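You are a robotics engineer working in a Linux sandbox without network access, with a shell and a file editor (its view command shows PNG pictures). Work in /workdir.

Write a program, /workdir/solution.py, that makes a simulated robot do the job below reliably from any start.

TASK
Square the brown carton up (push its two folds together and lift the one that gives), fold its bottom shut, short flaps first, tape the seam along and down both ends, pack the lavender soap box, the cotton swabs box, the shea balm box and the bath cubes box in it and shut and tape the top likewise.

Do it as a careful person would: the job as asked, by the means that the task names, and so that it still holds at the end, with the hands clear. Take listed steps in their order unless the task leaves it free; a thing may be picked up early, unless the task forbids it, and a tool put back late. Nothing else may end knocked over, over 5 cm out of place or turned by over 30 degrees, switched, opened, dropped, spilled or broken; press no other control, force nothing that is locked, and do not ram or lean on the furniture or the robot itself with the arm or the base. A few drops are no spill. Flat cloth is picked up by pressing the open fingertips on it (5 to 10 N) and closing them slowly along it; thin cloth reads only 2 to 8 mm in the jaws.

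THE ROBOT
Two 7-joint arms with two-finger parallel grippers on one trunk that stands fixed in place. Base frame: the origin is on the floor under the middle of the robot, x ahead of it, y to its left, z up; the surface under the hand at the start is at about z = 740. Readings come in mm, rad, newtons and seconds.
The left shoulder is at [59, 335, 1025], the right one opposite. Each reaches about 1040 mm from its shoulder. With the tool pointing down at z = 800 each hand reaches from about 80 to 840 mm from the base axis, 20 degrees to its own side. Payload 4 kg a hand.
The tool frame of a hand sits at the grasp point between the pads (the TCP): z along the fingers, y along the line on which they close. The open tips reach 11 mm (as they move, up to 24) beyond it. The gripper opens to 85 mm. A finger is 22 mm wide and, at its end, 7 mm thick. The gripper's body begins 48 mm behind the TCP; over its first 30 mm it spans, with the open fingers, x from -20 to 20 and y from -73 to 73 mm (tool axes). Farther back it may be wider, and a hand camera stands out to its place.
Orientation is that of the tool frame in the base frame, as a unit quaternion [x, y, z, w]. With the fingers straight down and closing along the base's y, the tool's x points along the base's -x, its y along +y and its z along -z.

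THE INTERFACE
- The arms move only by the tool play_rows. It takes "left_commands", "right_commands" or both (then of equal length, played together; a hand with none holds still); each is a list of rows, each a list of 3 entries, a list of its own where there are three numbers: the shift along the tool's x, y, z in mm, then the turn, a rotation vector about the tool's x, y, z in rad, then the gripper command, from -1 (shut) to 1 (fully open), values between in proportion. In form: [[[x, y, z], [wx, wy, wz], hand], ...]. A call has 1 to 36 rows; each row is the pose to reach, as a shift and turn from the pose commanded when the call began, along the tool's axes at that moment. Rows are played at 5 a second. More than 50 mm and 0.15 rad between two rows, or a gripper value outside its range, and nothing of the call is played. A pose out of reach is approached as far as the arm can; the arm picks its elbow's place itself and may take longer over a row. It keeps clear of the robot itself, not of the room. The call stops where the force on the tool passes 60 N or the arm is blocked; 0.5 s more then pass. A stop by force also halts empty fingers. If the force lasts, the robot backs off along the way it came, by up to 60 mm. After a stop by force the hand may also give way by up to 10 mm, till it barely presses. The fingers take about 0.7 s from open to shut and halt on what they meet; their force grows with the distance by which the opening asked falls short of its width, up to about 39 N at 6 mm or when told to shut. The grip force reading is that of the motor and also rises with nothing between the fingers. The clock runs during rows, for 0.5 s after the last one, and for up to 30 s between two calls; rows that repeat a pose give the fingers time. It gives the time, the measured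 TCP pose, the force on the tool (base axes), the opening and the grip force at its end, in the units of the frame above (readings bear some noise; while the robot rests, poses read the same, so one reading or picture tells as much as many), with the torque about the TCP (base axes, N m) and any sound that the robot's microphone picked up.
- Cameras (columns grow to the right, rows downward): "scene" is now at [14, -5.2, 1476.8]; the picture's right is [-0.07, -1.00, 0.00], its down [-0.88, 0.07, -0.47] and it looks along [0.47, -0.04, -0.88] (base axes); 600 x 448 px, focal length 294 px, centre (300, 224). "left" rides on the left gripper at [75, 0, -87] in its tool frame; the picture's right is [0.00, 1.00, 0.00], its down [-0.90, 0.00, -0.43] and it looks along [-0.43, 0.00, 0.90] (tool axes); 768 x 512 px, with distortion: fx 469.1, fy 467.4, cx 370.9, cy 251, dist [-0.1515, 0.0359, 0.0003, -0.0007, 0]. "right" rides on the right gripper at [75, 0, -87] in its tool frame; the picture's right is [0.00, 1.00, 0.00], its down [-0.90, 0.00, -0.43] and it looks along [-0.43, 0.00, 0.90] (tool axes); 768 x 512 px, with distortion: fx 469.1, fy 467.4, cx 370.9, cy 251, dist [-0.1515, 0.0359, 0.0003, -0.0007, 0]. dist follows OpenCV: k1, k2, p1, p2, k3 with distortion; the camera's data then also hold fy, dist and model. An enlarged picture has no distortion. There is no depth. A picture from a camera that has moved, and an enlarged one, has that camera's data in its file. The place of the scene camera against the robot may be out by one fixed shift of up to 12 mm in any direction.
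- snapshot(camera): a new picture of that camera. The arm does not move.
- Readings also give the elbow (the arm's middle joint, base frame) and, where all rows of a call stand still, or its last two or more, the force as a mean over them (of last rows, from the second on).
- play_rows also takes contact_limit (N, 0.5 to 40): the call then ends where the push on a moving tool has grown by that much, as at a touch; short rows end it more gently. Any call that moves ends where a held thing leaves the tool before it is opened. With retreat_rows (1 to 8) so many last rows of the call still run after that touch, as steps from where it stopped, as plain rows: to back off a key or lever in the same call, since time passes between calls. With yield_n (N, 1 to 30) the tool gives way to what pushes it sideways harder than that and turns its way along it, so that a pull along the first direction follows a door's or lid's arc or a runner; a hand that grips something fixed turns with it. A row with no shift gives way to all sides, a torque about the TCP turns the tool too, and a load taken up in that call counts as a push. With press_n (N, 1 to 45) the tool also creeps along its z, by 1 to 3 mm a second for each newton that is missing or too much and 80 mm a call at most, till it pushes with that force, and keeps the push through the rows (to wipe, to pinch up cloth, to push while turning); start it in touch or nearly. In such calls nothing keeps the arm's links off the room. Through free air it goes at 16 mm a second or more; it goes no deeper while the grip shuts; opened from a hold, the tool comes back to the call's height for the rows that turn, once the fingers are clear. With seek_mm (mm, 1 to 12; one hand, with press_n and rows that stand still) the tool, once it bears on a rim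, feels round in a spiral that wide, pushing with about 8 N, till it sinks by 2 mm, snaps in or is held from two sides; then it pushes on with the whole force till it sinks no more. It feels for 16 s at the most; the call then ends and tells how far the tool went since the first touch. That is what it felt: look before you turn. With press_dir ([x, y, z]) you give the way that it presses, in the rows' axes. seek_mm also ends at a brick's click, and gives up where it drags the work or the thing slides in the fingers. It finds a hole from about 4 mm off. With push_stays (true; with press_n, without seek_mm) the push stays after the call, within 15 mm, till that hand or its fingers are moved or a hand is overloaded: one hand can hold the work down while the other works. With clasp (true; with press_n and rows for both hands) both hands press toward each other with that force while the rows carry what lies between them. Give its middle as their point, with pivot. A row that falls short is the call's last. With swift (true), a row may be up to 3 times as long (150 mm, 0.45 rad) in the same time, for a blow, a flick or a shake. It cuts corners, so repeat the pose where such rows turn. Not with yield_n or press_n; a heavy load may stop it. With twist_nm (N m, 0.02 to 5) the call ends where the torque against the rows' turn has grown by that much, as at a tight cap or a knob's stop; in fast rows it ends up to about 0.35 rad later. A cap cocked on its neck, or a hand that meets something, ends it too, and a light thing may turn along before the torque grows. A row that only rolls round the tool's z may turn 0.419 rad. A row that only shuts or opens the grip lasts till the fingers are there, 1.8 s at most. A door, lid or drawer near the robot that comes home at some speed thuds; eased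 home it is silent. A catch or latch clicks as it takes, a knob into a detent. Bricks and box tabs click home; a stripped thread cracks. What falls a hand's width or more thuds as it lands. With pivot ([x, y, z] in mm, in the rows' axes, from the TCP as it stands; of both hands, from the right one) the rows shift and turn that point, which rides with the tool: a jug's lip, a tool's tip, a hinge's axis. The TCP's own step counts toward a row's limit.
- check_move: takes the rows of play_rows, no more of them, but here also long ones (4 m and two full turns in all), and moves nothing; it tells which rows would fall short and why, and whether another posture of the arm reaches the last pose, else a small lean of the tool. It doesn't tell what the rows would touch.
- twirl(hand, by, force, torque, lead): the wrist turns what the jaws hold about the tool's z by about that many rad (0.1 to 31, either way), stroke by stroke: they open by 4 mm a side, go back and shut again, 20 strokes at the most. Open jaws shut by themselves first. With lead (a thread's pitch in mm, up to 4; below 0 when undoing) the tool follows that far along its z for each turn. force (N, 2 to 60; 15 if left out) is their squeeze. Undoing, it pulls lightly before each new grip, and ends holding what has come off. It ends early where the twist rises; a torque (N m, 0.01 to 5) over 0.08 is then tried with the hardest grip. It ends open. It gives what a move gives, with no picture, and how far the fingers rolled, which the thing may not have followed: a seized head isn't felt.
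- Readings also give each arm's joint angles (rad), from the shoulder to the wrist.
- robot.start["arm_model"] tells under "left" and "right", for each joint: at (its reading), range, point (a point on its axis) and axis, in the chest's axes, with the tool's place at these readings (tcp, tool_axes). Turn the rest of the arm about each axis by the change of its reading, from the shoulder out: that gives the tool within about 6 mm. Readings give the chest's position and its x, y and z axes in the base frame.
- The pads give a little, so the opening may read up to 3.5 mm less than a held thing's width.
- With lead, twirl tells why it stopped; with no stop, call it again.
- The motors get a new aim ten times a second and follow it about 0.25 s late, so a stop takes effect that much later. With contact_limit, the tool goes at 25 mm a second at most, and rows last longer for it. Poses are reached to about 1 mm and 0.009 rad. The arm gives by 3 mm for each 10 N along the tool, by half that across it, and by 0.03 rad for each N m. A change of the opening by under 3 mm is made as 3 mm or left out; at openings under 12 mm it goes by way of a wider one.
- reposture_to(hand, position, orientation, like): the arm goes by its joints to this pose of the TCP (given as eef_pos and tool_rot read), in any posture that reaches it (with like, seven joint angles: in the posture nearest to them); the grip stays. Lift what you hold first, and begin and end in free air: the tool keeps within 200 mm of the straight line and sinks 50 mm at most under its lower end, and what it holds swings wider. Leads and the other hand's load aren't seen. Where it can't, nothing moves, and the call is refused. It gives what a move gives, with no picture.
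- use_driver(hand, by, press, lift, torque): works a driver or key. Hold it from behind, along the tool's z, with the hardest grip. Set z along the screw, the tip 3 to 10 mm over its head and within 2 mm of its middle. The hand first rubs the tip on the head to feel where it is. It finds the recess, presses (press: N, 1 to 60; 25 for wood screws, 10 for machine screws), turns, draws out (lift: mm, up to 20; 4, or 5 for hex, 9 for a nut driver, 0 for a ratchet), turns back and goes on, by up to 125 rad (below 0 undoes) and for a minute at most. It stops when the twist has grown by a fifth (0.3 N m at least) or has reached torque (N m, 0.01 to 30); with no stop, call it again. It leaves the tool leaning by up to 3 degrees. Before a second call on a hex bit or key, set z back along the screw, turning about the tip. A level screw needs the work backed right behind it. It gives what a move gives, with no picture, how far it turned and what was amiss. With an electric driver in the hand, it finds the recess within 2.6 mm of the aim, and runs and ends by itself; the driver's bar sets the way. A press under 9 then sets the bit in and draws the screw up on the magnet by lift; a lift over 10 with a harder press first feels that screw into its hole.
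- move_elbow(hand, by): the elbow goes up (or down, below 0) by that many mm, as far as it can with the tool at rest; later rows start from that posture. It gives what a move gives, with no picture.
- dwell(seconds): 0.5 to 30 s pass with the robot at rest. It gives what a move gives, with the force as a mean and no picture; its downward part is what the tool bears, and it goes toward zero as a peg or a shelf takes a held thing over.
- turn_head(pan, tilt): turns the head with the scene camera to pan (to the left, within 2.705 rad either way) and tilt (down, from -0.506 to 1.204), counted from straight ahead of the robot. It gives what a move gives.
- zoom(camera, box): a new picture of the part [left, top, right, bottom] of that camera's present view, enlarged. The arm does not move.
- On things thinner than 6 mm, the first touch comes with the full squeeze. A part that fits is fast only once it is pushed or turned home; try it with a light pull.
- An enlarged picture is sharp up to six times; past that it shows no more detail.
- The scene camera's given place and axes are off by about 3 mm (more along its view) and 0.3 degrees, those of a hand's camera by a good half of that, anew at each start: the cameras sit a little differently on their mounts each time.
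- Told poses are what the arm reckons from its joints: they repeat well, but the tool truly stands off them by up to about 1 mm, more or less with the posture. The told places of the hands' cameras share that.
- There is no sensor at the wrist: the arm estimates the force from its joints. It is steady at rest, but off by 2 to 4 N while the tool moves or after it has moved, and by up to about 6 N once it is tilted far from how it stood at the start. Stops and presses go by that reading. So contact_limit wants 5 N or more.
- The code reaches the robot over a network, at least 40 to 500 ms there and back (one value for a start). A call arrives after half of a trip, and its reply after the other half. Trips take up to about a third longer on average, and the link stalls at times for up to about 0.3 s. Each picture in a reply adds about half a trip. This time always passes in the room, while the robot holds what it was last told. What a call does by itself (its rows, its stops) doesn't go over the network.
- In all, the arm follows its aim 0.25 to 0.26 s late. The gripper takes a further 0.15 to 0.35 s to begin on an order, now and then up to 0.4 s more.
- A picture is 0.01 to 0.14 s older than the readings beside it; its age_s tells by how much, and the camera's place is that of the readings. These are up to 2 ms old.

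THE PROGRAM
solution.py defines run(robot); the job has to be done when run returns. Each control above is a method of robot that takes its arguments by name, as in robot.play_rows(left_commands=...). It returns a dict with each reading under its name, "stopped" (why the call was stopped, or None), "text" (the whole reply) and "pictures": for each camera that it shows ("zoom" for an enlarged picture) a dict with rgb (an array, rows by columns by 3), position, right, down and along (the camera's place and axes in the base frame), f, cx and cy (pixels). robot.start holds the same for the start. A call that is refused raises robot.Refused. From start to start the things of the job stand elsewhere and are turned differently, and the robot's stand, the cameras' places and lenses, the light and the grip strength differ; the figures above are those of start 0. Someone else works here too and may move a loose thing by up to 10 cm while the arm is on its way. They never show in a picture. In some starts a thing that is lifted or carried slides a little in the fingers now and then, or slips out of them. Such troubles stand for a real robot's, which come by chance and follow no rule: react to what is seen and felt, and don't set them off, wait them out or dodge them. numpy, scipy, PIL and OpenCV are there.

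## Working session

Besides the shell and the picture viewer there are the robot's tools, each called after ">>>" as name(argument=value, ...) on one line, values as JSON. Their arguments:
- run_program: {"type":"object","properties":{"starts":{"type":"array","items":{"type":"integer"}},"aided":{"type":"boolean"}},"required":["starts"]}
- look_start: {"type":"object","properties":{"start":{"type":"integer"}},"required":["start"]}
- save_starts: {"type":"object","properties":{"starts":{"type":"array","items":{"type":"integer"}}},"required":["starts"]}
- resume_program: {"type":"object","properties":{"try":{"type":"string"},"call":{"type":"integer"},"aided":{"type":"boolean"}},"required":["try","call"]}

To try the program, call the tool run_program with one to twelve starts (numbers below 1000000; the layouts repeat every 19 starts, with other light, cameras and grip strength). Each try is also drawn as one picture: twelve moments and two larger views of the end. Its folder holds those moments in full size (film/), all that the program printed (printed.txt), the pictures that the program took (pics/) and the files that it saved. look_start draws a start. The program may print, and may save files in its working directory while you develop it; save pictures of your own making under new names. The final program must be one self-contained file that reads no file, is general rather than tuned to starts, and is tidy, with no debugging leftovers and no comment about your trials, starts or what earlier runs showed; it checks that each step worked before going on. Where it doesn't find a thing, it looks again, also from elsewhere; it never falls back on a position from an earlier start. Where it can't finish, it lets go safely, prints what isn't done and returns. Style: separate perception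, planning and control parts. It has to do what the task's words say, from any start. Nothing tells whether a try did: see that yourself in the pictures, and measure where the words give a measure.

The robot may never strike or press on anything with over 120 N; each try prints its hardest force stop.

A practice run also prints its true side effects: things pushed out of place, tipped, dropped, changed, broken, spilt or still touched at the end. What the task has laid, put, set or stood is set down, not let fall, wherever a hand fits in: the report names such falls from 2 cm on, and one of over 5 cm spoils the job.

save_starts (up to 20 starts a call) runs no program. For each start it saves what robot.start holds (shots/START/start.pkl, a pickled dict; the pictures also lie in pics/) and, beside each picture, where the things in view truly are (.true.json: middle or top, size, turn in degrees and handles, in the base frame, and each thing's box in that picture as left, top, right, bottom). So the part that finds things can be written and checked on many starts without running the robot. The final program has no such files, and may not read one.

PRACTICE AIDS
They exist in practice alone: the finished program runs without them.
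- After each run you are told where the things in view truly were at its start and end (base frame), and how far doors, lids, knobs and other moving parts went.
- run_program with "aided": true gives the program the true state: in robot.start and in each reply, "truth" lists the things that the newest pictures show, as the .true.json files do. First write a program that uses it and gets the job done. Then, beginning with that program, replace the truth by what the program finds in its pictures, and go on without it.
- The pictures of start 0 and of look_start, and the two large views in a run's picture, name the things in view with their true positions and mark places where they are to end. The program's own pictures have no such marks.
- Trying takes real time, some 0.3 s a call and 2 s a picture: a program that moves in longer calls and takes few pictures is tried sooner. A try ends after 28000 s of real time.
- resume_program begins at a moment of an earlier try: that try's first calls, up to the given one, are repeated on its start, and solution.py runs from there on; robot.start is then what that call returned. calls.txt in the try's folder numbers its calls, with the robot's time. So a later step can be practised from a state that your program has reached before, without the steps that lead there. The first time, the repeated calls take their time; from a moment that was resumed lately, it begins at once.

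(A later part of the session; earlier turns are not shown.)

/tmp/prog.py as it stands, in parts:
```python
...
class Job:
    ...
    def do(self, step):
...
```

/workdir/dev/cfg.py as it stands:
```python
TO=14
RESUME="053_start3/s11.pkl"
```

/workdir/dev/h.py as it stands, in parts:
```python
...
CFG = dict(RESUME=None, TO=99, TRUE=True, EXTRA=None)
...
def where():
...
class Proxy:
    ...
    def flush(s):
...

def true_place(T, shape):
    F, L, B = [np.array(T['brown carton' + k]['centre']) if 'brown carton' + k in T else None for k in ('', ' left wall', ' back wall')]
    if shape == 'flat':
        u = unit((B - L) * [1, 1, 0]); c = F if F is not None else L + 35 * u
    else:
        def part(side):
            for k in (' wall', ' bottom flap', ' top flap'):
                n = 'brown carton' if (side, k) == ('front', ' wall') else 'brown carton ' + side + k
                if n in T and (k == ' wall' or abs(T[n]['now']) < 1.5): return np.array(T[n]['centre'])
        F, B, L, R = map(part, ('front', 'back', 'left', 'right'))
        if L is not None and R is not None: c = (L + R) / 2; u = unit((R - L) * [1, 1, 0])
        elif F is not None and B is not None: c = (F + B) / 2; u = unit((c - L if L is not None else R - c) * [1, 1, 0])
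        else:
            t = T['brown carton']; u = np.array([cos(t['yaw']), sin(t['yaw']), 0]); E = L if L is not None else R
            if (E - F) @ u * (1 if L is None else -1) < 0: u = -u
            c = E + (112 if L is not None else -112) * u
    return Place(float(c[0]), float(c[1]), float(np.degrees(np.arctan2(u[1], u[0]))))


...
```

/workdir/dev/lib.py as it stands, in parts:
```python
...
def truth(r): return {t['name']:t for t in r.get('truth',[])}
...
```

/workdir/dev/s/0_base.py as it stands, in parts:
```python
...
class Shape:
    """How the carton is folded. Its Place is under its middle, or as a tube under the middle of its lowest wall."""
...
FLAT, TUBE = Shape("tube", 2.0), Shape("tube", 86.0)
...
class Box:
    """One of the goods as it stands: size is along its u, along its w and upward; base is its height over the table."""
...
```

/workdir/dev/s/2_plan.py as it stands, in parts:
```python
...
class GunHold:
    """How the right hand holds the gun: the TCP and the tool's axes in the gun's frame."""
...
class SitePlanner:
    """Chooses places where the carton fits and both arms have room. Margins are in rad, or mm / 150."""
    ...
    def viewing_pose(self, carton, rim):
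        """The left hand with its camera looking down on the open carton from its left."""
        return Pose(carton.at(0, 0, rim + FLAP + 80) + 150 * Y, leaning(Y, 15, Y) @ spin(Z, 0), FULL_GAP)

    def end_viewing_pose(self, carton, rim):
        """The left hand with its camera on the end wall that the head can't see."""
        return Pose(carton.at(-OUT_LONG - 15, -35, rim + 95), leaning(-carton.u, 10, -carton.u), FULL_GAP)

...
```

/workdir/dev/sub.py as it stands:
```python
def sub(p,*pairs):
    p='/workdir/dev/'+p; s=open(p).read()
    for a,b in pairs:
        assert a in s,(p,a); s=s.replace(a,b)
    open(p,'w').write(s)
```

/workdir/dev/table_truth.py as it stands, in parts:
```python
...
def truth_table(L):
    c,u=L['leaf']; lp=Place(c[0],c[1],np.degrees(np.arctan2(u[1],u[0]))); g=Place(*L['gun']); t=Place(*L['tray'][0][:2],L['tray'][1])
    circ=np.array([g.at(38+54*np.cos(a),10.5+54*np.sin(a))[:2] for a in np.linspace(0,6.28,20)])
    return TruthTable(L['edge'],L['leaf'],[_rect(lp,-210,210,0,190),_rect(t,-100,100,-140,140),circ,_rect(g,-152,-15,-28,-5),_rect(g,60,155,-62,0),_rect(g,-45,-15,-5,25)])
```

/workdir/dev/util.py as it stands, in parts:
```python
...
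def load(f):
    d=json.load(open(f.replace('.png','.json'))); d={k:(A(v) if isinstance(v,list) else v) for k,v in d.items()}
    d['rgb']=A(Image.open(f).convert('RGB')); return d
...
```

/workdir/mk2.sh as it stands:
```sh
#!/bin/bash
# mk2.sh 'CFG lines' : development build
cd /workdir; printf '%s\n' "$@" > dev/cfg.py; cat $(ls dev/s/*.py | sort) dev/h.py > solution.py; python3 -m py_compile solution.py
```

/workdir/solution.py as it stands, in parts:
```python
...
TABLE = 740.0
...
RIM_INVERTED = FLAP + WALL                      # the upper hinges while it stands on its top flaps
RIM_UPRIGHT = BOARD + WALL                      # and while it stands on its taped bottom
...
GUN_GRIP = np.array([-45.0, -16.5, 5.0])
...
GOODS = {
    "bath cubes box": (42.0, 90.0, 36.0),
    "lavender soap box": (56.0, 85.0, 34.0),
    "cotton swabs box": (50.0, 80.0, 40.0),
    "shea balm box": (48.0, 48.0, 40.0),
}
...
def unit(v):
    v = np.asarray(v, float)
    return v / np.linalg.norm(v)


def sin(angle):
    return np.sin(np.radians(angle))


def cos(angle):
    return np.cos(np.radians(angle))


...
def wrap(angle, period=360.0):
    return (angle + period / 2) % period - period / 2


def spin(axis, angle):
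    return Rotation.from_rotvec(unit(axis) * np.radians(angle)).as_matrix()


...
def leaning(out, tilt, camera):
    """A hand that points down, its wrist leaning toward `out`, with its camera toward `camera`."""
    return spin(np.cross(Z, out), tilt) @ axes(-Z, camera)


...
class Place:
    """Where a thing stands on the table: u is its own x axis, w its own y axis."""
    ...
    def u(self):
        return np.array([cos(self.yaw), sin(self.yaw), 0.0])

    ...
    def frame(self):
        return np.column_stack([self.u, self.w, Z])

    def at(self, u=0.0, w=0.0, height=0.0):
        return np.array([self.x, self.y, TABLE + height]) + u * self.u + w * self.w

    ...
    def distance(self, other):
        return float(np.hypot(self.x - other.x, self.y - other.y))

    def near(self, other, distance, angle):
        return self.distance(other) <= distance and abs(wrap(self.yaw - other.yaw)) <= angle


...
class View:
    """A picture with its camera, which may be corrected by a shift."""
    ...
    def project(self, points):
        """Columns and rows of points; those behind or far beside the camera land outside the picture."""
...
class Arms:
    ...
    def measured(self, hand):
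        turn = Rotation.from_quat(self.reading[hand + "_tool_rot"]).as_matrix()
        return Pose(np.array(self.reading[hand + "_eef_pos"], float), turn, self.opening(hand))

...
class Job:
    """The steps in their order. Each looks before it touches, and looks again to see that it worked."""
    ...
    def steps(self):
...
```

```bash
cd /workdir; ls runs | tail -15; ls runs/054*/ | head -80 | tr '\n' ' '
```

```text
040_start0
041_start3
042_start3
043_start3
044_start3
045_start3
046_start3
047_start3
048_start3
049_start3
050_start3
051_start3
052_start3
053_start3
054_start3
calls.txt film film.png log.txt pics printed.txt s12.pkl s13.pkl s14.pkl shot_166.pkl shot_167.pkl shot_169.pkl shot_180.pkl shot_181.pkl shot_183.pkl shot_194.pkl shot_195.pkl shot_197.pkl shot_209.pkl shot_210.pkl shot_212.pkl shot_223.pkl shot_240.pkl shot_242.pkl shot_247.pkl shot_249.pkl shot_252.pkl shot_280.pkl shot_286.pkl solution.py 
```

```bash
cd /workdir; cat dev/mock.py | head -150; cat dev/util.py
```

```text
"""offline: kinematic mock of the robot; usage mock.py [layouts] [-v]"""
import pickle,sys,os
src=''.join(open(f'/workdir/dev/s/{f}').read() for f in sorted(os.listdir('/workdir/dev/s')) if f.endswith('.py'))
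exec(compile(src,'prog','exec')); exec(open('/workdir/dev/table_truth.py').read())
np.set_printoptions(precision=2,suppress=True,linewidth=200)
LAY=pickle.load(open('/workdir/dev/layouts.pkl','rb'))
def hand_balls(gap):
    t=tip_length(gap); h=gap/2+3; k=63+10*gap/85
    B=[((0,s*h,z),8) for s in (-1,1) for z in (t-8,t-22)]+[((0,s*(k-16),z),16) for s in (-1,1) for z in (-50,-75)]+[((0,s*(h+k-14)/2,-22),13) for s in (-1,1)]
    B+=[((0,0,-65),20),((0,0,-132),38),((0,0,-180),42),((0,0,-240),42),((80,0,-97),20),((-40,0,-100),17),((55,30,-148),22),((55,-30,-148),22)]
    return np.array([b[0] for b in B],float),np.array([b[1] for b in B],float)
GB=np.array([(38+28*np.cos(a),10.5+28*np.sin(a),0,27) for a in np.arange(8)*np.pi/4]+[(x,-16.5,0,16) for x in (-135,-105,-75,-45)]+[(142.5,-48.5,z,12) for z in (-15,0,15)]+[(110,-30,z,12) for z in (-15,15)])
def boxd(P,pl,hu,hw,h0,h1):
    d=(P-pl.at(0,0,(h0+h1)/2))@pl.frame; q=np.abs(d)-[hu,hw,(h1-h0)/2]
class Mock:
    class Refused(Exception): pass
    def __init__(s,n):
        s.start=pickle.load(open(f'/workdir/shots/{n}/start.pkl','rb')); s.L=LAY[n]; s.table=truth_table(s.L)
        s.M={h:ArmModel(s.start,h) for h in HANDS}; s.q={h:np.array(s.start[h+'_joint angles']) for h in HANDS}
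        s.c={h:Pose(np.array(s.start[h+'_eef_pos']),Rotation.from_quat(s.start[h+'_tool_rot']).as_matrix(),85.) for h in HANDS}
        s.worst={}; s.calls=0; s.elb=0; s.rows=0; s.hold=None; s.shape='flat'; s.job=None; s.log=[]
    def where(s):
        f=sys._getframe(); o=[]
        while f:
            if f.f_code.co_filename=='prog' and isinstance(f.f_locals.get('self'),Job) and f.f_code.co_name not in('<lambda>',): o.append(f'{f.f_code.co_name}:{f.f_lineno}')
            f=f.f_back
        return '<'.join(o[:2])
    def flag(s,k,v,lim,w):
        if v<lim: s.worst[(k,w)]=min(s.worst.get((k,w),1e9),v)
    def check(s,w,free):
        B={}
        for h in HANDS:
            p,R,P,_=s.M[h].forward(s.q[h]); b,r=hand_balls(s.c[h].gap); b=p+b@R.T
            arm=np.array([P[1]+(P[3]-P[1])*f for f in np.linspace(0,1,9)]+[P[3]+(P[5]-P[3])*f for f in np.linspace(0,1,7)[1:]])
            nb=len(b)
            if h=='right' and s.hold:
                o,G=s.hold.gun(Pose(p,R,0)); b=np.vstack([b,o+GB[:,:3]@G.T]); r=np.r_[r,GB[:,3]]
            B[h]=(np.vstack([b,arm]),np.r_[r,[47]*len(arm)]); Q,rr=B[h]; t=h[0]
            m=np.minimum(s.q[h]-s.M[h].low,s.M[h].high-s.q[h]); s.flag(f'{t} j{m.argmin()+1}',m.min(),0.08,w)
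            s.flag(t+' leaflet',(s.table.leaflet_distance(Q)-rr).min(),18,w)
            s.flag(t+' table',(Q[4:nb,2]-r[4:nb]-TABLE).min(),5,w)
            s.flag(t+' chest',(np.hypot(np.maximum(0,Q[:,0]-170),np.maximum(0,Q[:,2]-897))+np.maximum(0,np.abs(Q[:,1])-420)-rr).min(),15,w)
            s.flag(t+' column',(np.hypot(Q[:,0]+10,Q[:,1])-40-rr).min(),15,w)
            own=np.vstack([arm[:9],P[1]-65*Z]); s.flag(t+' own',(np.linalg.norm(b[:,None]-own[None],axis=2)-r[:,None]-47).min(),15,w)
            tr=Place(*s.L['tray'][0][:2],s.L['tray'][1])
            if 'pack' not in w and 'box' not in w:
                s.flag(t+' tray',(boxd(b,tr,100,140,0,12)-r).min(),4,w); s.flag(t+' goods',(boxd(b,tr,80,120,0,44)-r).min(),8,w)
            if not s.hold and 'gun' not in w:
                g=Place(*s.L['gun']); G=g.at(0,0,29)+GB[:,:3]@g.frame.T
                s.flag(t+' gun',(np.linalg.norm(b[:,None]-G[None],axis=2)-r[:,None]-GB[:,3]).min(),6,w)
            if free and s.job.carton and free in (h,'both'):
                sh=s.shape; H={'flat':10,'open':157,'inverted open':253,'inverted folded':232,'inverted':181,'lying':157,'upright open':181,'upright folded':160,'upright':108}[sh]
                s.flag(t+' carton '+sh,(boxd(b,s.job.carton,113.5,126 if sh in('open','lying','flat') else 78.5,0,H)-r).min(),8,w)
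        (a,ra),(b,rb)=B['left'],B['right']
        D=np.linalg.norm(a[:,None]-b[None],axis=2)-ra[:,None]-rb; i,j=np.unravel_index(D.argmin(),D.shape)
        N=['tip']*4+['link']*6+['body','cyl','cyl2','cyl3','cam','block','bar','bar']; A=['upper']*9+['fore']*6
        s.flag('arms '+(N+A)[i]+'-'+(N+(['roll']*8+['butt']*4+['nose']*5 if s.hold else [])+A)[j],D.min(),10,w)
    def reading(s,text=''):
        d=dict(stopped=None,text=text,time_s=0)
        for h in HANDS:
            c=s.c[h]; d.update({h+'_eef_pos':c.p,h+'_tool_rot':Rotation.from_matrix(c.R).as_quat(),h+'_opening':22. if (h=='right' and s.hold) else c.gap,h+'_joint angles':s.q[h],h+'_ft_force':np.zeros(3),h+'_gripper_force':25.,h+'_elbow':s.M[h].forward(s.q[h])[2][3]})
        return d
    def play_rows(s,left_commands=None,right_commands=None,**kw):
        C={h:c for h,c in zip(HANDS,(left_commands,right_commands)) if c}; w=s.where(); s.calls+=1
        base=dict(s.c); n=len(next(iter(C.values()))); s.rows+=n; assert n<=36
        f=sys._getframe(); names=[]
        while f: names.append(f.f_code.co_name); f=f.f_back
        free=('both' if len(C)==2 else next(iter(C))) if ('swing' in names or 'carry' in names) else None
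        for i in range(n):
            for h,c in C.items():
                d,rv,g=c[i]; new=Pose(base[h].p+base[h].R@np.array(d),base[h].R@Rotation.from_rotvec(rv).as_matrix(),(g+1)*42.5)
                assert np.linalg.norm(new.p-s.c[h].p)<=50 and np.linalg.norm(s.c[h].turn_to(new))<=0.15,w
                s.c[h]=new; s.q[h],ok=s.M[h].follow(s.q[h],new)
                if not ok:
                    for _ in range(4): s.q[h],ok=s.M[h].follow(s.q[h],new)
                    if not ok: s.flag(h[0]+' REACH',-np.linalg.norm(s.M[h].forward(s.q[h])[0]-new.p),0,w)
            if 'right' in C and 'gun' in w:
                if s.c['right'].gap<5 and not s.hold: s.hold=s.job.planner.gun_hold(Place(*s.L['gun']))
                elif s.c['right'].gap>30: s.hold=None
            if i%2==0 or i==n-1: s.check(w,free)
        s.log.append((w,{h:s.q[h].copy() for h in C}))
        return s.reading()
    def move_elbow(s,hand,by):
        k=s.M[hand]; q=s.q[hand]; z0=k.forward(q)[2][3][2]; w=s.where()
        for i in range(300):
            p,R,P,Ax=k.forward(q)
            if (P[3][2]-z0)*np.sign(by)>=abs(by): break
            n=np.linalg.svd(np.vstack([np.cross(Ax,p-P).T/300,Ax.T]))[2][-1]; d=k.forward(q+0.01*n)[2][3][2]-P[3][2]
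            q2,ok=k.follow(q+0.02*n*np.sign(d*by),s.c[hand])
            if not ok: break
            q=q2
        s.q[hand]=q; s.elb+=1; s.check(w,None); s.flag(hand[0]+' elbow in contact',-1,0,w) if (w.split(':')[0] in ('clasp','lift_fold','fold_past_square','start_strip','finish_strip','bring_to_taping','fold_long_flap','fold_short_flaps','drag_open','slide_flat') and 'ready_elbow'==sys._getframe(2).f_code.co_name and sys._getframe(3).f_code.co_name!='prepare' and sys._getframe(5).f_code.co_name!='swing') else 0; s.log.append((w+' elbow %d'%by,{hand:q.copy()})); return s.reading()
    def reposture_to(s,hand,position,orientation,like):
        s.flag(hand[0]+' REPOSTURE',-1+2*s.where().startswith('survey'),0,s.where()); s.q[hand]=np.array(like); s.c[hand]=Pose(np.array(position),Rotation.from_quat(orientation).as_matrix(),s.c[hand].gap); return s.reading()
class MockSight:
    def __init__(s,robot,arms): s.r=robot; s.table=robot.table
    def survey(s,a): L=s.r.L; return Place(*L['carton'][0][:2],L['carton'][1]),Place(*L['gun'])
    def carton(s,exp,shapes):
        sh=shapes[0]; s.r.shape={'tube':'flat' if sh.wall<10 else 'open','lying':'lying'}.get(sh.stand) or sh.stand+{0:' open',45:' folded',90:''}[sh.flaps[0]]
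        if s.r.taped==sh.stand: s.r.shape=sh.stand
        return exp,sh
    def align(s,p,*a): return p
    def map_table(s,*a): pass
    def carton_moved(s,*a): return False
    def find_gun(s,exp,*a): return exp
    lying_gun=find_gun
    def held_gun(s,h): return h
    def untaped(s,*a): return None
    def find_box(s,name,*a):
        t=s.r.L['T'][name]; return Box(name,Place(*t['centre'][:2],t['yaw']),GOODS[name],4.)
    def box(s,b): return b
Sight=MockSight
def one(n):
    r=Mock(n); job=Job(r); r.job=job; sites=[]; r.taped=None
    def wrapm(name,before=None,after=None):
        o=getattr(job,name)
        def f(*a,**k):
            if before: before()
            x=o(*a,**k)
            if after: after()
            return x
        setattr(job,name,f)
    def st(v): r.shape=v
    wrapm('fold_past_square',after=lambda: st('open'))
    wrapm('fold_long_flap',lambda: st(job.shape.stand),lambda: st(job.shape.stand+' folded'))
    wrapm('finish_strip',lambda: (st(job.shape.stand),setattr(r,'taped',job.shape.stand)))
    wrapm('clasp',after=lambda: st({'tube':'inverted open','inverted':'inverted','lying':'upright open'}[job.shape.stand]))
    job.arms._check_loads=lambda: None; job.arms.heard=lambda s: s=='rip'; job.arms.give=lambda h: (job.carton.u*2 if h=='right' else -job.carton.u*2)
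    job.press_roller=lambda end,above,lean,f: (job.arms.move(right=job.roller(end*(WALL_ROLL-8),above,lean)),end*(WALL_ROLL-8))[1]
    err=''
    try:
        for name,step in job.steps():
            step()
            if name.split()[0] in('square','place'): sites.append('(%d %d %d p%s)'%(job.carton.x,job.carton.y,job.carton.yaw,job.pitch))
    except Trouble as e: err=str(e)
    return n,r.worst,' '.join(sites)+f' calls {r.calls} rows {r.rows} elb {r.elb} {err}',r.log
if __name__=='__main__':
    from multiprocessing import Pool
    ns=[int(a) for a in sys.argv[1:] if a[0]!='-'] or range(19); agg={}
    with Pool(2) as P:
        for n,worst,txt,log in P.imap(one,ns):
            print(n,txt,flush=True)
            for k,v in worst.items(): agg.setdefault(k,[]).append((v,n))
            if '-v' in sys.argv:
                for w,q in log: print(w,*[f'{h[0]} {v}' for h,v in q.items()])
    G={}
    for k,v in agg.items(): G.setdefault((k[1].split(':')[0]+'<'+k[1].split('<')[-1].split(':')[0],k[0]),[]).extend((a,n,k[1].split('<')[0].split(':')[1]) for a,n in v)
    for k,v in sorted(G.items()): print(*k,'n=%d'%len({x[1] for x in v}),'%.3g@%d L%s'%min(v),'lines',*sorted({x[2] for x in v})[:6])
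    open('/tmp/prog.py','w').write(src)
exec(open('/workdir/dev/lib.py').read())
from PIL import Image
import glob,pickle,cv2
def load(f):
    d=json.load(open(f.replace('.png','.json'))); d={k:(A(v) if isinstance(v,list) else v) for k,v in d.items()}
    d['rgb']=A(Image.open(f).convert('RGB')); return d
def ray(pic,uv):
    uv=A(uv,float).reshape(-1,1,2)
    K=A([[pic['f'],0,pic['cx']],[0,pic.get('fy',pic['f']),pic['cy']],[0,0,1]])
    n=cv2.undistortPointsIter(uv,K,A(pic.get('dist',[0]*5),float),None,None,(3,30,1e-9))[:,0]
    return n[:,:1]*pic['right']+n[:,1:]*pic['down']+pic['along']
def truth0(s):
    T={}
    for c in ('left','right','scene'):
        T.update({t['name']:t for t in json.load(open(f'/workdir/shots/{s}/pics/000_{c}.true.json'))['things']})
    if 'brown carton' not in T:
        l=A(T['brown carton left wall']['centre']); k=A(T['brown carton back wall']['centre']); u=unit((k-l)*[1,1,0])
        T['brown carton']=dict(centre=(l+35*u).round().tolist(),yaw=round(np.degrees(np.arctan2(u[1],u[0]))))
    return T
```

```bash
cd /workdir; python3 - <<'E'
import pickle,glob
for f in ['runs/054_start3/shot_166.pkl','runs/054_start3/shot_169.pkl','runs/054_start3/shot_286.pkl']:
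    s=pickle.load(open(f,'rb')); print(f,s['tag'],s['where'],s['camera'],{k:v for k,v in s['picture'].items() if k!='rgb'},s['picture']['rgb'].shape)
    if '169' in f:
        print(list(s['truth'])); continue
    for k,v in s['truth'].items(): print('  ',{a:b for a,b in v.items() if a not in('box',)})
E
for f in runs/04[2-9]*/shot_*.pkl runs/05*/shot_*.pkl; do echo -n "$f "; done | wc -w
```

```text
runs/054_start3/shot_166.pkl ('upright open', (np.float64(460.0), np.float64(-140.0), -140)) look:864<pack:1168 scene {'position': array([  16.8,  -22.6, 1482.6]), 'right': array([-0.2963, -0.9551,  0.    ]), 'down': array([-0.8032,  0.2491, -0.5412]), 'along': array([ 0.5169, -0.1603, -0.8409]), 'f': 727.9, 'cx': 321.1, 'cy': 266.2, 'age_s': 0.027} (448, 600, 3)
   {'name': 'brown carton', 'centre': [509.0, -199.0, 792.0], 'size': [220.0, 101.0, 4.0], 'yaw': -140.0, 'tilt': 90, 'foot_top_z': [742.0, 843.0]}
   {'name': 'lavender soap box', 'centre': [481.0, 181.0, 761.0], 'size': [56.0, 85.0, 34.0], 'yaw': 29.0, 'tilt': 0, 'foot_top_z': [744.0, 778.0]}
   {'name': 'cotton swabs box', 'centre': [495.0, 339.0, 764.0], 'size': [50.0, 80.0, 40.0], 'yaw': 29.0, 'tilt': 0, 'foot_top_z': [744.0, 784.0]}
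   {'name': 'shea balm box', 'centre': [559.0, 226.0, 764.0], 'size': [48.0, 48.0, 40.0], 'yaw': 29.0, 'tilt': 0, 'foot_top_z': [744.0, 784.0]}
   {'name': 'bath cubes box', 'centre': [417.0, 295.0, 762.0], 'size': [42.0, 90.0, 36.0], 'yaw': 29.0, 'tilt': 0, 'foot_top_z': [744.0, 780.0]}
   {'name': 'red tape gun', 'centre': [462.0, -519.0, 769.0], 'size': [307.0, 125.0, 58.0], 'yaw': 0.0, 'tilt': 0, 'foot_top_z': [740.0, 798.0], 'handles': [[368.0, -535.0, 769.0]]}
   {'name': 'grey goods tray', 'centre': [488.0, 260.0, 746.0], 'size': [200.0, 280.0, 12.0], 'yaw': 29.0, 'tilt': 0, 'foot_top_z': [740.0, 752.0]}
   {'name': 'brown carton back top flap', 'centre': [411.0, -82.0, 881.0], 'handles': [[411.0, -83.0, 911.0]], 'moves': 'turns', 'axis': [0.77, 0.64, 0.0], 'pivot': [410.0, -82.0, 843.0], 'now': 1.2, 'shut_open': [90.0, 0.0]}
   {'name': 'brown carton left top flap', 'centre': [545.0, -68.0, 877.0], 'handles': [[545.0, -68.0, 907.0]], 'moves': 'turns', 'axis': [0.64, -0.76, 0.0], 'pivot': [545.0, -68.0, 839.0], 'now': 0.0, 'shut_open': [90.0, 0.0]}
   {'name': 'brown carton right top flap', 'centre': [374.0, -213.0, 877.0], 'handles': [[374.0, -213.0, 907.0]], 'moves': 'turns', 'axis': [-0.64, 0.76, 0.0], 'pivot': [374.0, -213.0, 839.0], 'now': -0.0, 'shut_open': [90.0, 0.0]}
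   {'name': 'brown carton front top flap', 'centre': [509.0, -199.0, 881.0], 'handles': [[509.0, -199.0, 911.0]], 'moves': 'turns', 'axis': [-0.77, -0.64, 0.0], 'pivot': [509.0, -199.0, 843.0], 'now': 0.0, 'shut_open': [90.0, 0.0]}
   {'name': 'brown carton back wall', 'centre': [410.0, -82.0, 792.0], 'moves': 'turns', 'axis': [0.0, 0.0, -1.0], 'pivot': [327.0, -154.0, 792.0], 'now': 90.1, 'shut_open': [90.0, 0.0]}
   {'name': 'brown carton left wall', 'centre': [545.0, -68.0, 792.0], 'moves': 'turns', 'axis': [0.0, 0.0, -1.0], 'pivot': [495.0, -12.0, 792.0], 'now': 89.9, 'shut_open': [90.0, 0.0]}
   {'name': 'brown carton right wall', 'centre': [374.0, -212.0, 792.0], 'moves': 'turns', 'axis': [0.0, 0.0, -1.0], 'pivot': [424.0, -269.0, 792.0], 'now': 89.9, 'shut_open': [90.0, 0.0]}
   {'name': 'brown carton left bottom flap', 'centre': [516.0, -93.0, 746.0], 'handles': [[478.0, -94.0, 745.0]], 'moves': 'turns', 'axis': [-0.64, 0.76, 0.0], 'pivot': [545.0, -68.0, 746.0], 'now': 89.8, 'shut_open': [90.0, 0.0]}
   {'name': 'brown carton back bottom flap', 'centre': [435.0, -111.0, 742.0], 'handles': [[427.0, -157.0, 742.0]], 'moves': 'turns', 'axis': [-0.77, -0.64, 0.0], 'pivot': [410.0, -82.0, 742.0], 'now': 90.1, 'shut_open': [90.0, 0.0]}
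runs/054_start3/shot_169.pkl ('box', 'bath cubes box') pack_box:1150<pack:1169 left {'position': array([ 455.9,  223.4, 1021.5]), 'right': array([-8.749e-01, -4.842e-01,  2.000e-04]), 'down': array([-0.4373,  0.7904,  0.4291]), 'along': array([-0.208 ,  0.3753, -0.9033]), 'f': 469.1, 'cx': 370.9, 'cy': 251.0, 'fy': 467.4, 'dist': array([-0.1515,  0.0359,  0.0003, -0.0007,  0.    ]), 'model': 'radial', 'age_s': 0.029} (512, 768, 3)
['brown carton', 'lavender soap box', 'cotton swabs box', 'shea balm box', 'bath cubes box', 'grey goods tray', 'red tape gun', 'brown carton right top flap', 'brown carton front top flap', 'brown carton back top flap', 'brown carton left top flap', 'brown carton right wall', 'brown carton back wall', 'brown carton left wall', 'brown carton left bottom flap', 'brown carton right bottom flap']
runs/054_start3/shot_286.pkl ('upright', (460.5, -141.0, -139.89909245378777)) look:864<tape:1140 scene {'position': array([  16.8,  -22.6, 1482.6]), 'right': array([-0.2962, -0.9551,  0.    ]), 'down': array([-0.8032,  0.2491, -0.5412]), 'along': array([ 0.5169, -0.1603, -0.8409]), 'f': 727.9, 'cx': 321.1, 'cy': 267.8, 'age_s': 0.037} (448, 600, 3)
   {'name': 'brown carton', 'centre': [510.0, -200.0, 792.0], 'size': [220.0, 101.0, 4.0], 'yaw': -140.0, 'tilt': 90, 'foot_top_z': [742.0, 843.0]}
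   {'name': 'lavender soap box', 'centre': [497.0, -108.0, 764.0], 'size': [56.0, 85.0, 34.0], 'yaw': -50.0, 'tilt': 0, 'foot_top_z': [747.0, 781.0]}
   {'name': 'cotton swabs box', 'centre': [497.0, -109.0, 801.0], 'size': [50.0, 80.0, 40.0], 'yaw': -50.0, 'tilt': 0, 'foot_top_z': [781.0, 821.0]}
   {'name': 'shea balm box', 'centre': [560.0, 224.0, 764.0], 'size': [48.0, 48.0, 40.0], 'yaw': 30.0, 'tilt': 0, 'foot_top_z': [744.0, 784.0]}
   {'name': 'bath cubes box', 'centre': [423.0, -171.0, 765.0], 'size': [42.0, 90.0, 36.0], 'yaw': 130.0, 'tilt': 0, 'foot_top_z': [747.0, 783.0]}
   {'name': 'red tape gun', 'centre': [461.0, -517.0, 769.0], 'size': [307.0, 125.0, 58.0], 'yaw': -1.0, 'tilt': 0, 'foot_top_z': [740.0, 798.0], 'handles': [[367.0, -534.0, 769.0]]}
   {'name': 'grey goods tray', 'centre': [488.0, 260.0, 746.0], 'size': [200.0, 280.0, 12.0], 'yaw': 29.0, 'tilt': 0, 'foot_top_z': [740.0, 752.0]}
   {'name': 'brown carton left top flap', 'centre': [517.0, -93.0, 839.0], 'handles': [[494.0, -113.0, 840.0]], 'moves': 'turns', 'axis': [0.65, -0.76, 0.0], 'pivot': [546.0, -69.0, 839.0], 'now': 89.7, 'shut_open': [90.0, 0.0]}
   {'name': 'brown carton back top flap', 'centre': [436.0, -112.0, 843.0], 'handles': [[455.0, -134.0, 843.0]], 'moves': 'turns', 'axis': [0.76, 0.65, 0.0], 'pivot': [411.0, -82.0, 843.0], 'now': 90.0, 'shut_open': [90.0, 0.0]}
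   {'name': 'brown carton back wall', 'centre': [411.0, -82.0, 792.0], 'moves': 'turns', 'axis': [0.0, 0.0, -1.0], 'pivot': [328.0, -155.0, 792.0], 'now': 90.1, 'shut_open': [90.0, 0.0]}
   {'name': 'brown carton right top flap', 'centre': [404.0, -189.0, 839.0], 'handles': [[427.0, -169.0, 840.0]], 'moves': 'turns', 'axis': [-0.65, 0.76, 0.0], 'pivot': [375.0, -213.0, 839.0], 'now': 89.7, 'shut_open': [90.0, 0.0]}
   {'name': 'brown carton left wall', 'centre': [546.0, -69.0, 792.0], 'moves': 'turns', 'axis': [0.0, 0.0, -1.0], 'pivot': [496.0, -13.0, 792.0], 'now': 89.9, 'shut_open': [90.0, 0.0]}
   {'name': 'brown carton right wall', 'centre': [375.0, -213.0, 792.0], 'moves': 'turns', 'axis': [0.0, 0.0, -1.0], 'pivot': [425.0, -269.0, 792.0], 'now': 89.9, 'shut_open': [90.0, 0.0]}
   {'name': 'brown carton front top flap', 'centre': [486.0, -170.0, 843.0], 'handles': [[466.0, -148.0, 843.0]], 'moves': 'turns', 'axis': [-0.76, -0.65, 0.0], 'pivot': [510.0, -200.0, 843.0], 'now': 90.0, 'shut_open': [90.0, 0.0]}
   {'name': 'brown carton back bottom flap', 'centre': [436.0, -112.0, 742.0], 'handles': [[428.0, -157.0, 742.0]], 'moves': 'turns', 'axis': [-0.76, -0.65, 0.0], 'pivot': [411.0, -82.0, 742.0], 'now': 90.0, 'shut_open': [90.0, 0.0]}
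   {'name': 'brown carton right bottom flap', 'centre': [404.0, -189.0, 745.0], 'handles': [[443.0, -188.0, 745.0]], 'moves': 'turns', 'axis': [0.65, -0.76, 0.0], 'pivot': [375.0, -213.0, 746.0], 'now': 89.7, 'shut_open': [90.0, 0.0]}
86
```

```bash
cd /workdir; python3 - <<'E'
s=open('dev/h.py').read()
a=s.index('def true_place'); 
new='''def true_carton(T, memory):
    """(Place, Shape) from the truth list; memory keeps the angles of hidden parts."""
    for n, t in T.items():
        if n.startswith('brown carton ') and 'now' in t: memory[n[13:]] = t['now']
    P = lambda k: np.array(T['brown carton' + k]['centre']) if 'brown carton' + k in T else None
    F, L, R, B = P(''), P(' left wall'), P(' right wall'), P(' back wall')
    ax = [t['axis'] for n, t in T.items() if n.startswith('brown carton ') and n.endswith('wall')]
    if not ax: return None
    wall = memory.get('left wall', memory.get('right wall', 90))
    if abs(ax[0][2]) < 0.7:
        stand = 'lying' if memory.get('front bottom flap', 0) > 70 or memory.get('back bottom flap', 0) > 70 else 'tube'
    else:
        stand = 'inverted' if max(p[2] for p in (F, L, R, B) if p is not None) > 830 else 'upright'
    if stand == 'tube':
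        if L is not None and R is not None: u = unit((R - L) * [1, 1, 0])
        else: u = unit((B - L) * [1, 1, 0]) if L is not None else unit((R - B) * [1, 1, 0])
        c = F if F is not None else (L + (110 - 75 * cos(wall)) * u if L is not None else R - (110 + 75 * cos(wall)) * u)
        return Place(float(c[0]), float(c[1]), float(np.degrees(np.arctan2(u[1], u[0])))), (FLAT if wall < 8 else Shape('tube', wall))
    def part(side):
        for k in (' wall', ' bottom flap', ' top flap'):
            n = 'brown carton' if (side, k) == ('front', ' wall') else 'brown carton ' + side + k
            if n in T and (k == ' wall' or abs(T[n]['now']) < 1.5): return np.array(T[n]['centre'])
    F, B, L, R = map(part, ('front', 'back', 'left', 'right'))
    if L is not None and R is not None: c = (L + R) / 2; u = unit((R - L) * [1, 1, 0])
    elif F is not None and B is not None: c = (F + B) / 2; u = unit((c - L if L is not None else R - c) * [1, 1, 0])
    else:
        t = T['brown carton']; u = np.array([cos(t['yaw']), sin(t['yaw']), 0]); E = L if L is not None else R
        if (E - F) @ u * (1 if L is None else -1) < 0: u = -u
        c = E + (112 if L is not None else -112) * u
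    place = Place(float(c[0]), float(c[1]), float(np.degrees(np.arctan2(u[1], u[0]))))
    flaps = (0.0, 0.0, 0.0)
    if stand != 'lying':
        end = ' bottom flap' if stand == 'inverted' else ' top flap'
        front_near = (F - c) @ place.w < 0 if F is not None else (B - c) @ place.w > 0
        f, b = memory.get('front' + end, 0), memory.get('back' + end, 0)
        flaps = ((f, b) if front_near else (b, f)) + (min(memory.get('left' + end, 0), memory.get('right' + end, 0)),)
    return place, Shape(stand, 90.0, flaps)


class TruthSight:
    def __init__(s, robot, arms):
        s.r, s.arms, s.tag, s.memory = robot, arms, None, {}
        s.table = object.__new__(TruthTable)

    def zoom(s, middle, half):
        v = View(s.scene); c = v.project(middle); r = half * v.focal[0] / np.linalg.norm(middle - v.position); W, H = v.size
        r = min(r, H / 2)
        c = np.clip(c, [r * W / H, r], [W - r * W / H, H - r])
        s.r.zoom(camera='scene', box=[int(c[0] - r * W / H), int(c[1] - r), int(c[0] + r * W / H), int(c[1] + r)])

    def survey(s, attempt):
        s.tag = ('survey',)
        s.r.turn_head(pan=-0.3, tilt=1.0)
        s.scene = s.r.snapshot(camera='scene')['pictures']['scene']
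        flat = true_carton(s.r.truth, s.memory)[0]
        L = min(pickle.load(open('/workdir/dev/layouts.pkl', 'rb')), key=lambda L: np.hypot(*(L['carton'][0][:2] - [flat.x, flat.y])) + abs(wrap(L['carton'][1] - flat.yaw)))
        s.table.__dict__.update(truth_table(L).__dict__)
        s.zoom(np.array([500, 50, TABLE]), 330); s.zoom(np.array([480, -420, TABLE]), 360)
        s.tag = ('carton', freeze(flat), [freeze(FLAT)])
        s.zoom(flat.at(75), 240)
        return flat, Place(*L['gun'])

    def map_table(s, carton, shape):
        if shape.stand != 'tube':
            s.tag = ('map', freeze(carton), freeze(shape))
            s.r.snapshot(camera='scene')

    def carton(s, expected, shapes, word='carton'):
        s.tag = (word, freeze(expected), [freeze(x) for x in shapes])
        s.zoom(expected.at(75, 0, 0) if shapes[0] == FLAT else expected.at(0, 0, 110), 240)
        got = true_carton(s.r.truth, s.memory)
        if got is None:
            print(word, 'hidden'); return expected, shapes[0]
        off = got[0].frame.T[:2] @ (got[0].at() - expected.at())
        if np.abs(off).max() > 6 or abs(wrap(got[0].yaw - expected.yaw)) > 2.5 or (word == 'carton' and got[1].stand == 'tube' and got[1] != FLAT):
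            print(f'{word} {where()} {got[1].stand} {got[1].wall:.0f} off {off} {wrap(got[0].yaw - expected.yaw):.1f}')
        return got

    def align(s, place, shape, hands):
        got = s.carton(place, [shape], 'align')[0]
        for h in hands: s.r.snapshot(camera=h)
        return got

    def carton_moved(s, place, shape):
        return not s.carton(place, [shape], 'moved')[0].near(place, 6, 3)

    def gun(s, expected):
        if 'red tape gun' not in s.r.truth: s.r.snapshot(camera='scene')
        t = s.r.truth['red tape gun']; got = Place(*t['centre'][:2], t['yaw'])
        if not got.near(expected, 8, 4): print('gun off', got.at() - expected.at(), wrap(got.yaw - expected.yaw), t['tilt'])
        return got

    def find_gun(s, expected, carton, shape):
        s.tag = ('find_gun', freeze(expected), freeze(carton), freeze(shape))
        s.zoom(expected.at(), 220)
        return s.gun(expected)

    def lying_gun(s, expected):
        s.tag = ('gun', freeze(expected))
        s.r.snapshot(camera='right')
        return s.gun(expected)

    def held_gun(s, hold):
        s.tag = ('held', hold.p, hold.R)
        s.r.snapshot(camera='right')
        t, m = s.r.truth['red tape gun'], s.arms.measured('right')
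        c, h = m.R.T @ (t['centre'] - m.p), m.R.T @ (t['handles'][0] - m.p)
        tilt = np.degrees(np.arctan2((c - h)[2], (c - h)[0])); R = leaning(-X, tilt, X)
        p = -R @ c; p[1] = GUN_GRIP[1]
        if np.linalg.norm(p - hold.p) > 2.5 or abs(R[0, 2] - hold.R[0, 2]) > 0.03: print('held', p, round(tilt, 1))
        return GunHold(p, R)

    def untaped(s, carton, rim):
        s.tag = ('tape', freeze(carton), rim)
        s.r.snapshot(camera='left')
        s.r.snapshot(camera='scene')

    def true_box(s, name):
        if name not in s.r.truth: s.r.snapshot(camera='scene')
        t = s.r.truth[name]
        if t['tilt'] > 10: print(name, 'tilt', t['tilt'])
        return Box(name, Place(*t['centre'][:2], t['yaw']), GOODS[name], t['foot_top_z'][0] - TABLE)

    def find_box(s, name, carton):
        s.tag = ('find_box', name, freeze(carton))
        s.zoom(np.array([490, 260, TABLE]), 230)
        return s.true_box(name)

    def box(s, box):
        s.tag = ('box', box.name, freeze(box))
        s.r.snapshot(camera='left')
        got = s.true_box(box.name)
        if got.place.distance(box.place) > 8: print(box.name, 'off', got.place.at() - box.place.at())
        return got


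KINDS = ('Place', 'Pose', 'GunHold', 'Shape', 'Box', 'TruthTable', 'Table')


def freeze(v):
    if type(v).__name__ in KINDS: return ('@' + type(v).__name__, freeze(dict(v.__dict__)))
    if isinstance(v, dict): return {k: freeze(x) for k, x in v.items()}
    if isinstance(v, list): return [freeze(x) for x in v]
    return v


def thaw(v):
    if isinstance(v, tuple) and v and isinstance(v[0], str) and v[0][:1] == '@':
        o = object.__new__(globals()[v[0][1:]]); o.__dict__.update(thaw(v[1])); return o
    if isinstance(v, dict): return {k: thaw(x) for k, x in v.items()}
    if isinstance(v, list): return [thaw(x) for x in v]
    return v


def run(robot):
    global Sight
    if CFG['TRUE']: Sight = TruthSight
    elif 'watch' in globals(): watch(Sight)
    saved = pickle.load(open('/workdir/runs/' + CFG['RESUME'], 'rb')) if robot.start['time_s'] > 0 else None
    start = saved['start'] if saved else {k: v for k, v in robot.start.items()}
    proxy = Proxy(robot, start, saved['calls'] if saved else 0)
    job = proxy.job = Job(proxy)
    first = 0
    if saved:
        job.__dict__.update(thaw(saved['job'])); job.sight.__dict__.update(thaw(saved['sight']))
        job.arms.told, job.arms.held, job.arms.reading, job.planner.table, first = thaw(saved['told']), saved['held'], robot.start, job.sight.table, saved['step']
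    t0, marks, let_go = time.time(), [], job.let_go

    def loud():
        e = sys.exc_info()[1]
        print(f'TROUBLE call {proxy.n}', str(e)[:150], [f'{f.name}:{f.lineno}' for f in traceback.extract_tb(e.__traceback__)][1:][-3:])
        let_go()
    job.let_go = loud
    job.ATTEMPTS = CFG.get('ATTEMPTS', 3)
    try:
        for k, (name, step) in list(enumerate(job.steps()))[first:CFG['TO']]:
            job.do(step)
            keep = lambda o, skip: freeze({a: b for a, b in o.__dict__.items() if a not in skip})
            pickle.dump(dict(start=start, calls=proxy.n, step=k + 1, told=freeze(job.arms.told), held=job.arms.held,
                             job=keep(job, ('arms', 'sight', 'planner', 'let_go')), sight=keep(job.sight, ('r', 'robot', 'arms', 'models'))), open(f's{k + 1}.pkl', 'wb'))
            marks.append(f's{k + 1}={proxy.n}')
        if CFG['EXTRA']:
            globals().update(job=job, arms=job.arms, robot=proxy); exec(open('/workdir/dev/' + CFG['EXTRA']).read(), globals())
    except Exception as e:
        print('FAILED', type(e).__name__, e, [f'{f.name}:{f.lineno}' for f in traceback.extract_tb(e.__traceback__)][-6:])
        proxy.snapshot(camera='scene')
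    proxy.flush()
    open('marks.txt', 'w').write(' '.join(marks))
    print(*marks[-2:], f'{time.time() - t0:.0f}s real')
'''
open('dev/h.py','w').write(s[:a]+new)
exec(open('dev/sub.py').read())
E
cd /workdir; python3 - <<'E'
exec(open('dev/sub.py').read())
sub('s/2_plan.py',(" @ spin(Z, 0)",""))
E
./mk2.sh TO=99; python3 - <<'E'
import pickle,glob
exec(open('/workdir/solution.py').read())
mem={}
for f in sorted(glob.glob('/workdir/runs/04[5-6]*/shot_*.pkl')+glob.glob('/workdir/runs/05[3-4]*/shot_*.pkl')):
    s=pickle.load(open(f,'rb'))
    if s['camera']=='scene':
        g=true_carton(s['truth'],mem); print(f[14:],s['tag'][0],g and (np.array([g[0].x,g[0].y,g[0].yaw]),g[1]))
# viewing poses
v=dict(rgb=np.zeros((512,768,3)),f=469.,cx=371,cy=251,dist=[-.15,.036,0,0,0])
def cam(p):
    return View(dict(v,position=p.p+p.R@[75,0,-87],right=p.R@[0,1,0],down=p.R@[-.9,0,-.43],along=p.R@[-.43,0,.9]))
pl=SitePlanner({},None)
for yaw in (-170,-140,-115):
  for rim in (RIM_INVERTED,RIM_UPRIGHT):
    c=Place(450,-180,yaw); V=cam(pl.viewing_pose(c,rim))
    print(yaw,rim,V.project(np.array([c.at(a*110,b*75,h) for h in (rim+76,rim) for a in(-1,1) for b in(-1,1)])).round().astype(int).tolist())
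    V=cam(pl.end_viewing_pose(c,rim)); print('  end',V.project(np.array([c.at(-113,b*25,rim-h) for h in (0,60) for b in(-1,1)])).round().astype(int).tolist(), (V.position-c.at(-113,0,rim-30))@c.frame)
E
```

```text
045_start3/shot_020.pkl flat (array([ 484. , -139. ,  -90.8]), Shape(stand='tube', wall=2.0, flaps=(0.0, 0.0, 0.0)))
045_start3/shot_038.pkl open (array([ 488. , -148. ,  -90.3]), Shape(stand='tube', wall=88.9, flaps=(0.0, 0.0, 0.0)))
045_start3/shot_049.pkl inverted open (array([ 487., -140.,  -90.]), Shape(stand='inverted', wall=90.0, flaps=(0.2, 0.0, 0.0)))
045_start3/shot_050.pkl inverted open (array([ 487., -140.,  -90.]), Shape(stand='inverted', wall=90.0, flaps=(0.2, 0.0, 0.0)))
046_start3/shot_049.pkl inverted open (array([ 487., -140.,  -90.]), Shape(stand='inverted', wall=90.0, flaps=(0.2, 0.0, 0.0)))
046_start3/shot_058.pkl inverted open (array([ 462. ,  -90. , -145.2]), Shape(stand='inverted', wall=90.0, flaps=(0.2, -0.1, 0.0)))
046_start3/shot_075.pkl inverted folded (array([ 458.5,  -89.5, -144.4]), Shape(stand='inverted', wall=90.0, flaps=(47.8, 44.1, 86.6)))
053_start3/shot_124.pkl inverted (array([ 460. ,  -89. , -144.5]), Shape(stand='inverted', wall=90.0, flaps=(90.3, 90.2, 90.0)))
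053_start3/shot_133.pkl inverted (array([ 500.5, -120. ,  -89.7]), Shape(stand='inverted', wall=90.0, flaps=(90.2, 90.2, 89.9)))
053_start3/shot_144.pkl lying (array([ 499., -120.,  -90.]), Shape(stand='lying', wall=90.0, flaps=(0.0, 0.0, 0.0)))
053_start3/shot_156.pkl upright open (array([ 498.5, -119.5,  -90.3]), Shape(stand='upright', wall=90.0, flaps=(1.2, 0.7, 0.0)))
054_start3/shot_166.pkl upright open (array([ 459.5, -140. , -139.9]), Shape(stand='upright', wall=90.0, flaps=(1.2, 0.0, 0.0)))
054_start3/shot_180.pkl upright open (array([ 459.5, -140. , -139.9]), Shape(stand='upright', wall=90.0, flaps=(1.2, 0.0, 0.0)))
054_start3/shot_194.pkl upright open (array([ 459.5, -140. , -139.9]), Shape(stand='upright', wall=90.0, flaps=(1.2, 0.0, 0.0)))
054_start3/shot_209.pkl upright open (array([ 459.5, -140. , -139.9]), Shape(stand='upright', wall=90.0, flaps=(1.2, 0.0, 0.0)))
054_start3/shot_223.pkl upright open (array([ 459.5, -140. , -139.9]), Shape(stand='upright', wall=90.0, flaps=(1.2, 0.0, 0.0)))
054_start3/shot_240.pkl upright folded (array([ 460.5, -141. , -139.9]), Shape(stand='upright', wall=90.0, flaps=(44.4, 43.3, 86.3)))
054_start3/shot_249.pkl upright folded (array([ 460.5, -141. , -139.9]), Shape(stand='upright', wall=90.0, flaps=(44.4, 43.3, 86.3)))
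054_start3/shot_286.pkl upright (array([ 460.5, -141. , -139.9]), Shape(stand='upright', wall=90.0, flaps=(90.0, 90.0, 89.7)))
-170 177.0 [[579, 297], [549, 446], [137, 348], [241, 472], [535, 202], [524, 357], [180, 252], [257, 385]]
  end [[394, 221], [512, 221], [390, 161], [484, 162]] [-104.5  -35.   197.7]
-170 104.5 [[579, 297], [549, 446], [137, 348], [241, 472], [535, 202], [524, 357], [180, 252], [257, 385]]
  end [[394, 221], [512, 221], [390, 161], [484, 162]] [-104.5  -35.   197.7]
-140 177.0 [[461, 237], [598, 391], [157, 415], [324, 492], [439, 146], [561, 297], [190, 322], [330, 408]]
  end [[394, 221], [512, 221], [390, 161], [484, 162]] [-104.5  -35.   197.7]
-140 104.5 [[461, 237], [598, 391], [157, 415], [324, 492], [439, 146], [561, 297], [190, 322], [330, 408]]
  end [[394, 221], [512, 221], [390, 161], [484, 162]] [-104.5  -35.   197.7]
-115 177.0 [[316, 231], [600, 331], [207, 456], [398, 494], [329, 141], [556, 236], [229, 367], [395, 410]]
  end [[394, 221], [512, 221], [390, 161], [484, 162]] [-104.5  -35.   197.7]
-115 104.5 [[316, 231], [600, 331], [207, 456], [398, 494], [329, 141], [556, 236], [229, 367], [395, 410]]
  end [[394, 221], [512, 221], [390, 161], [484, 162]] [-104.5  -35.   197.7]
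```

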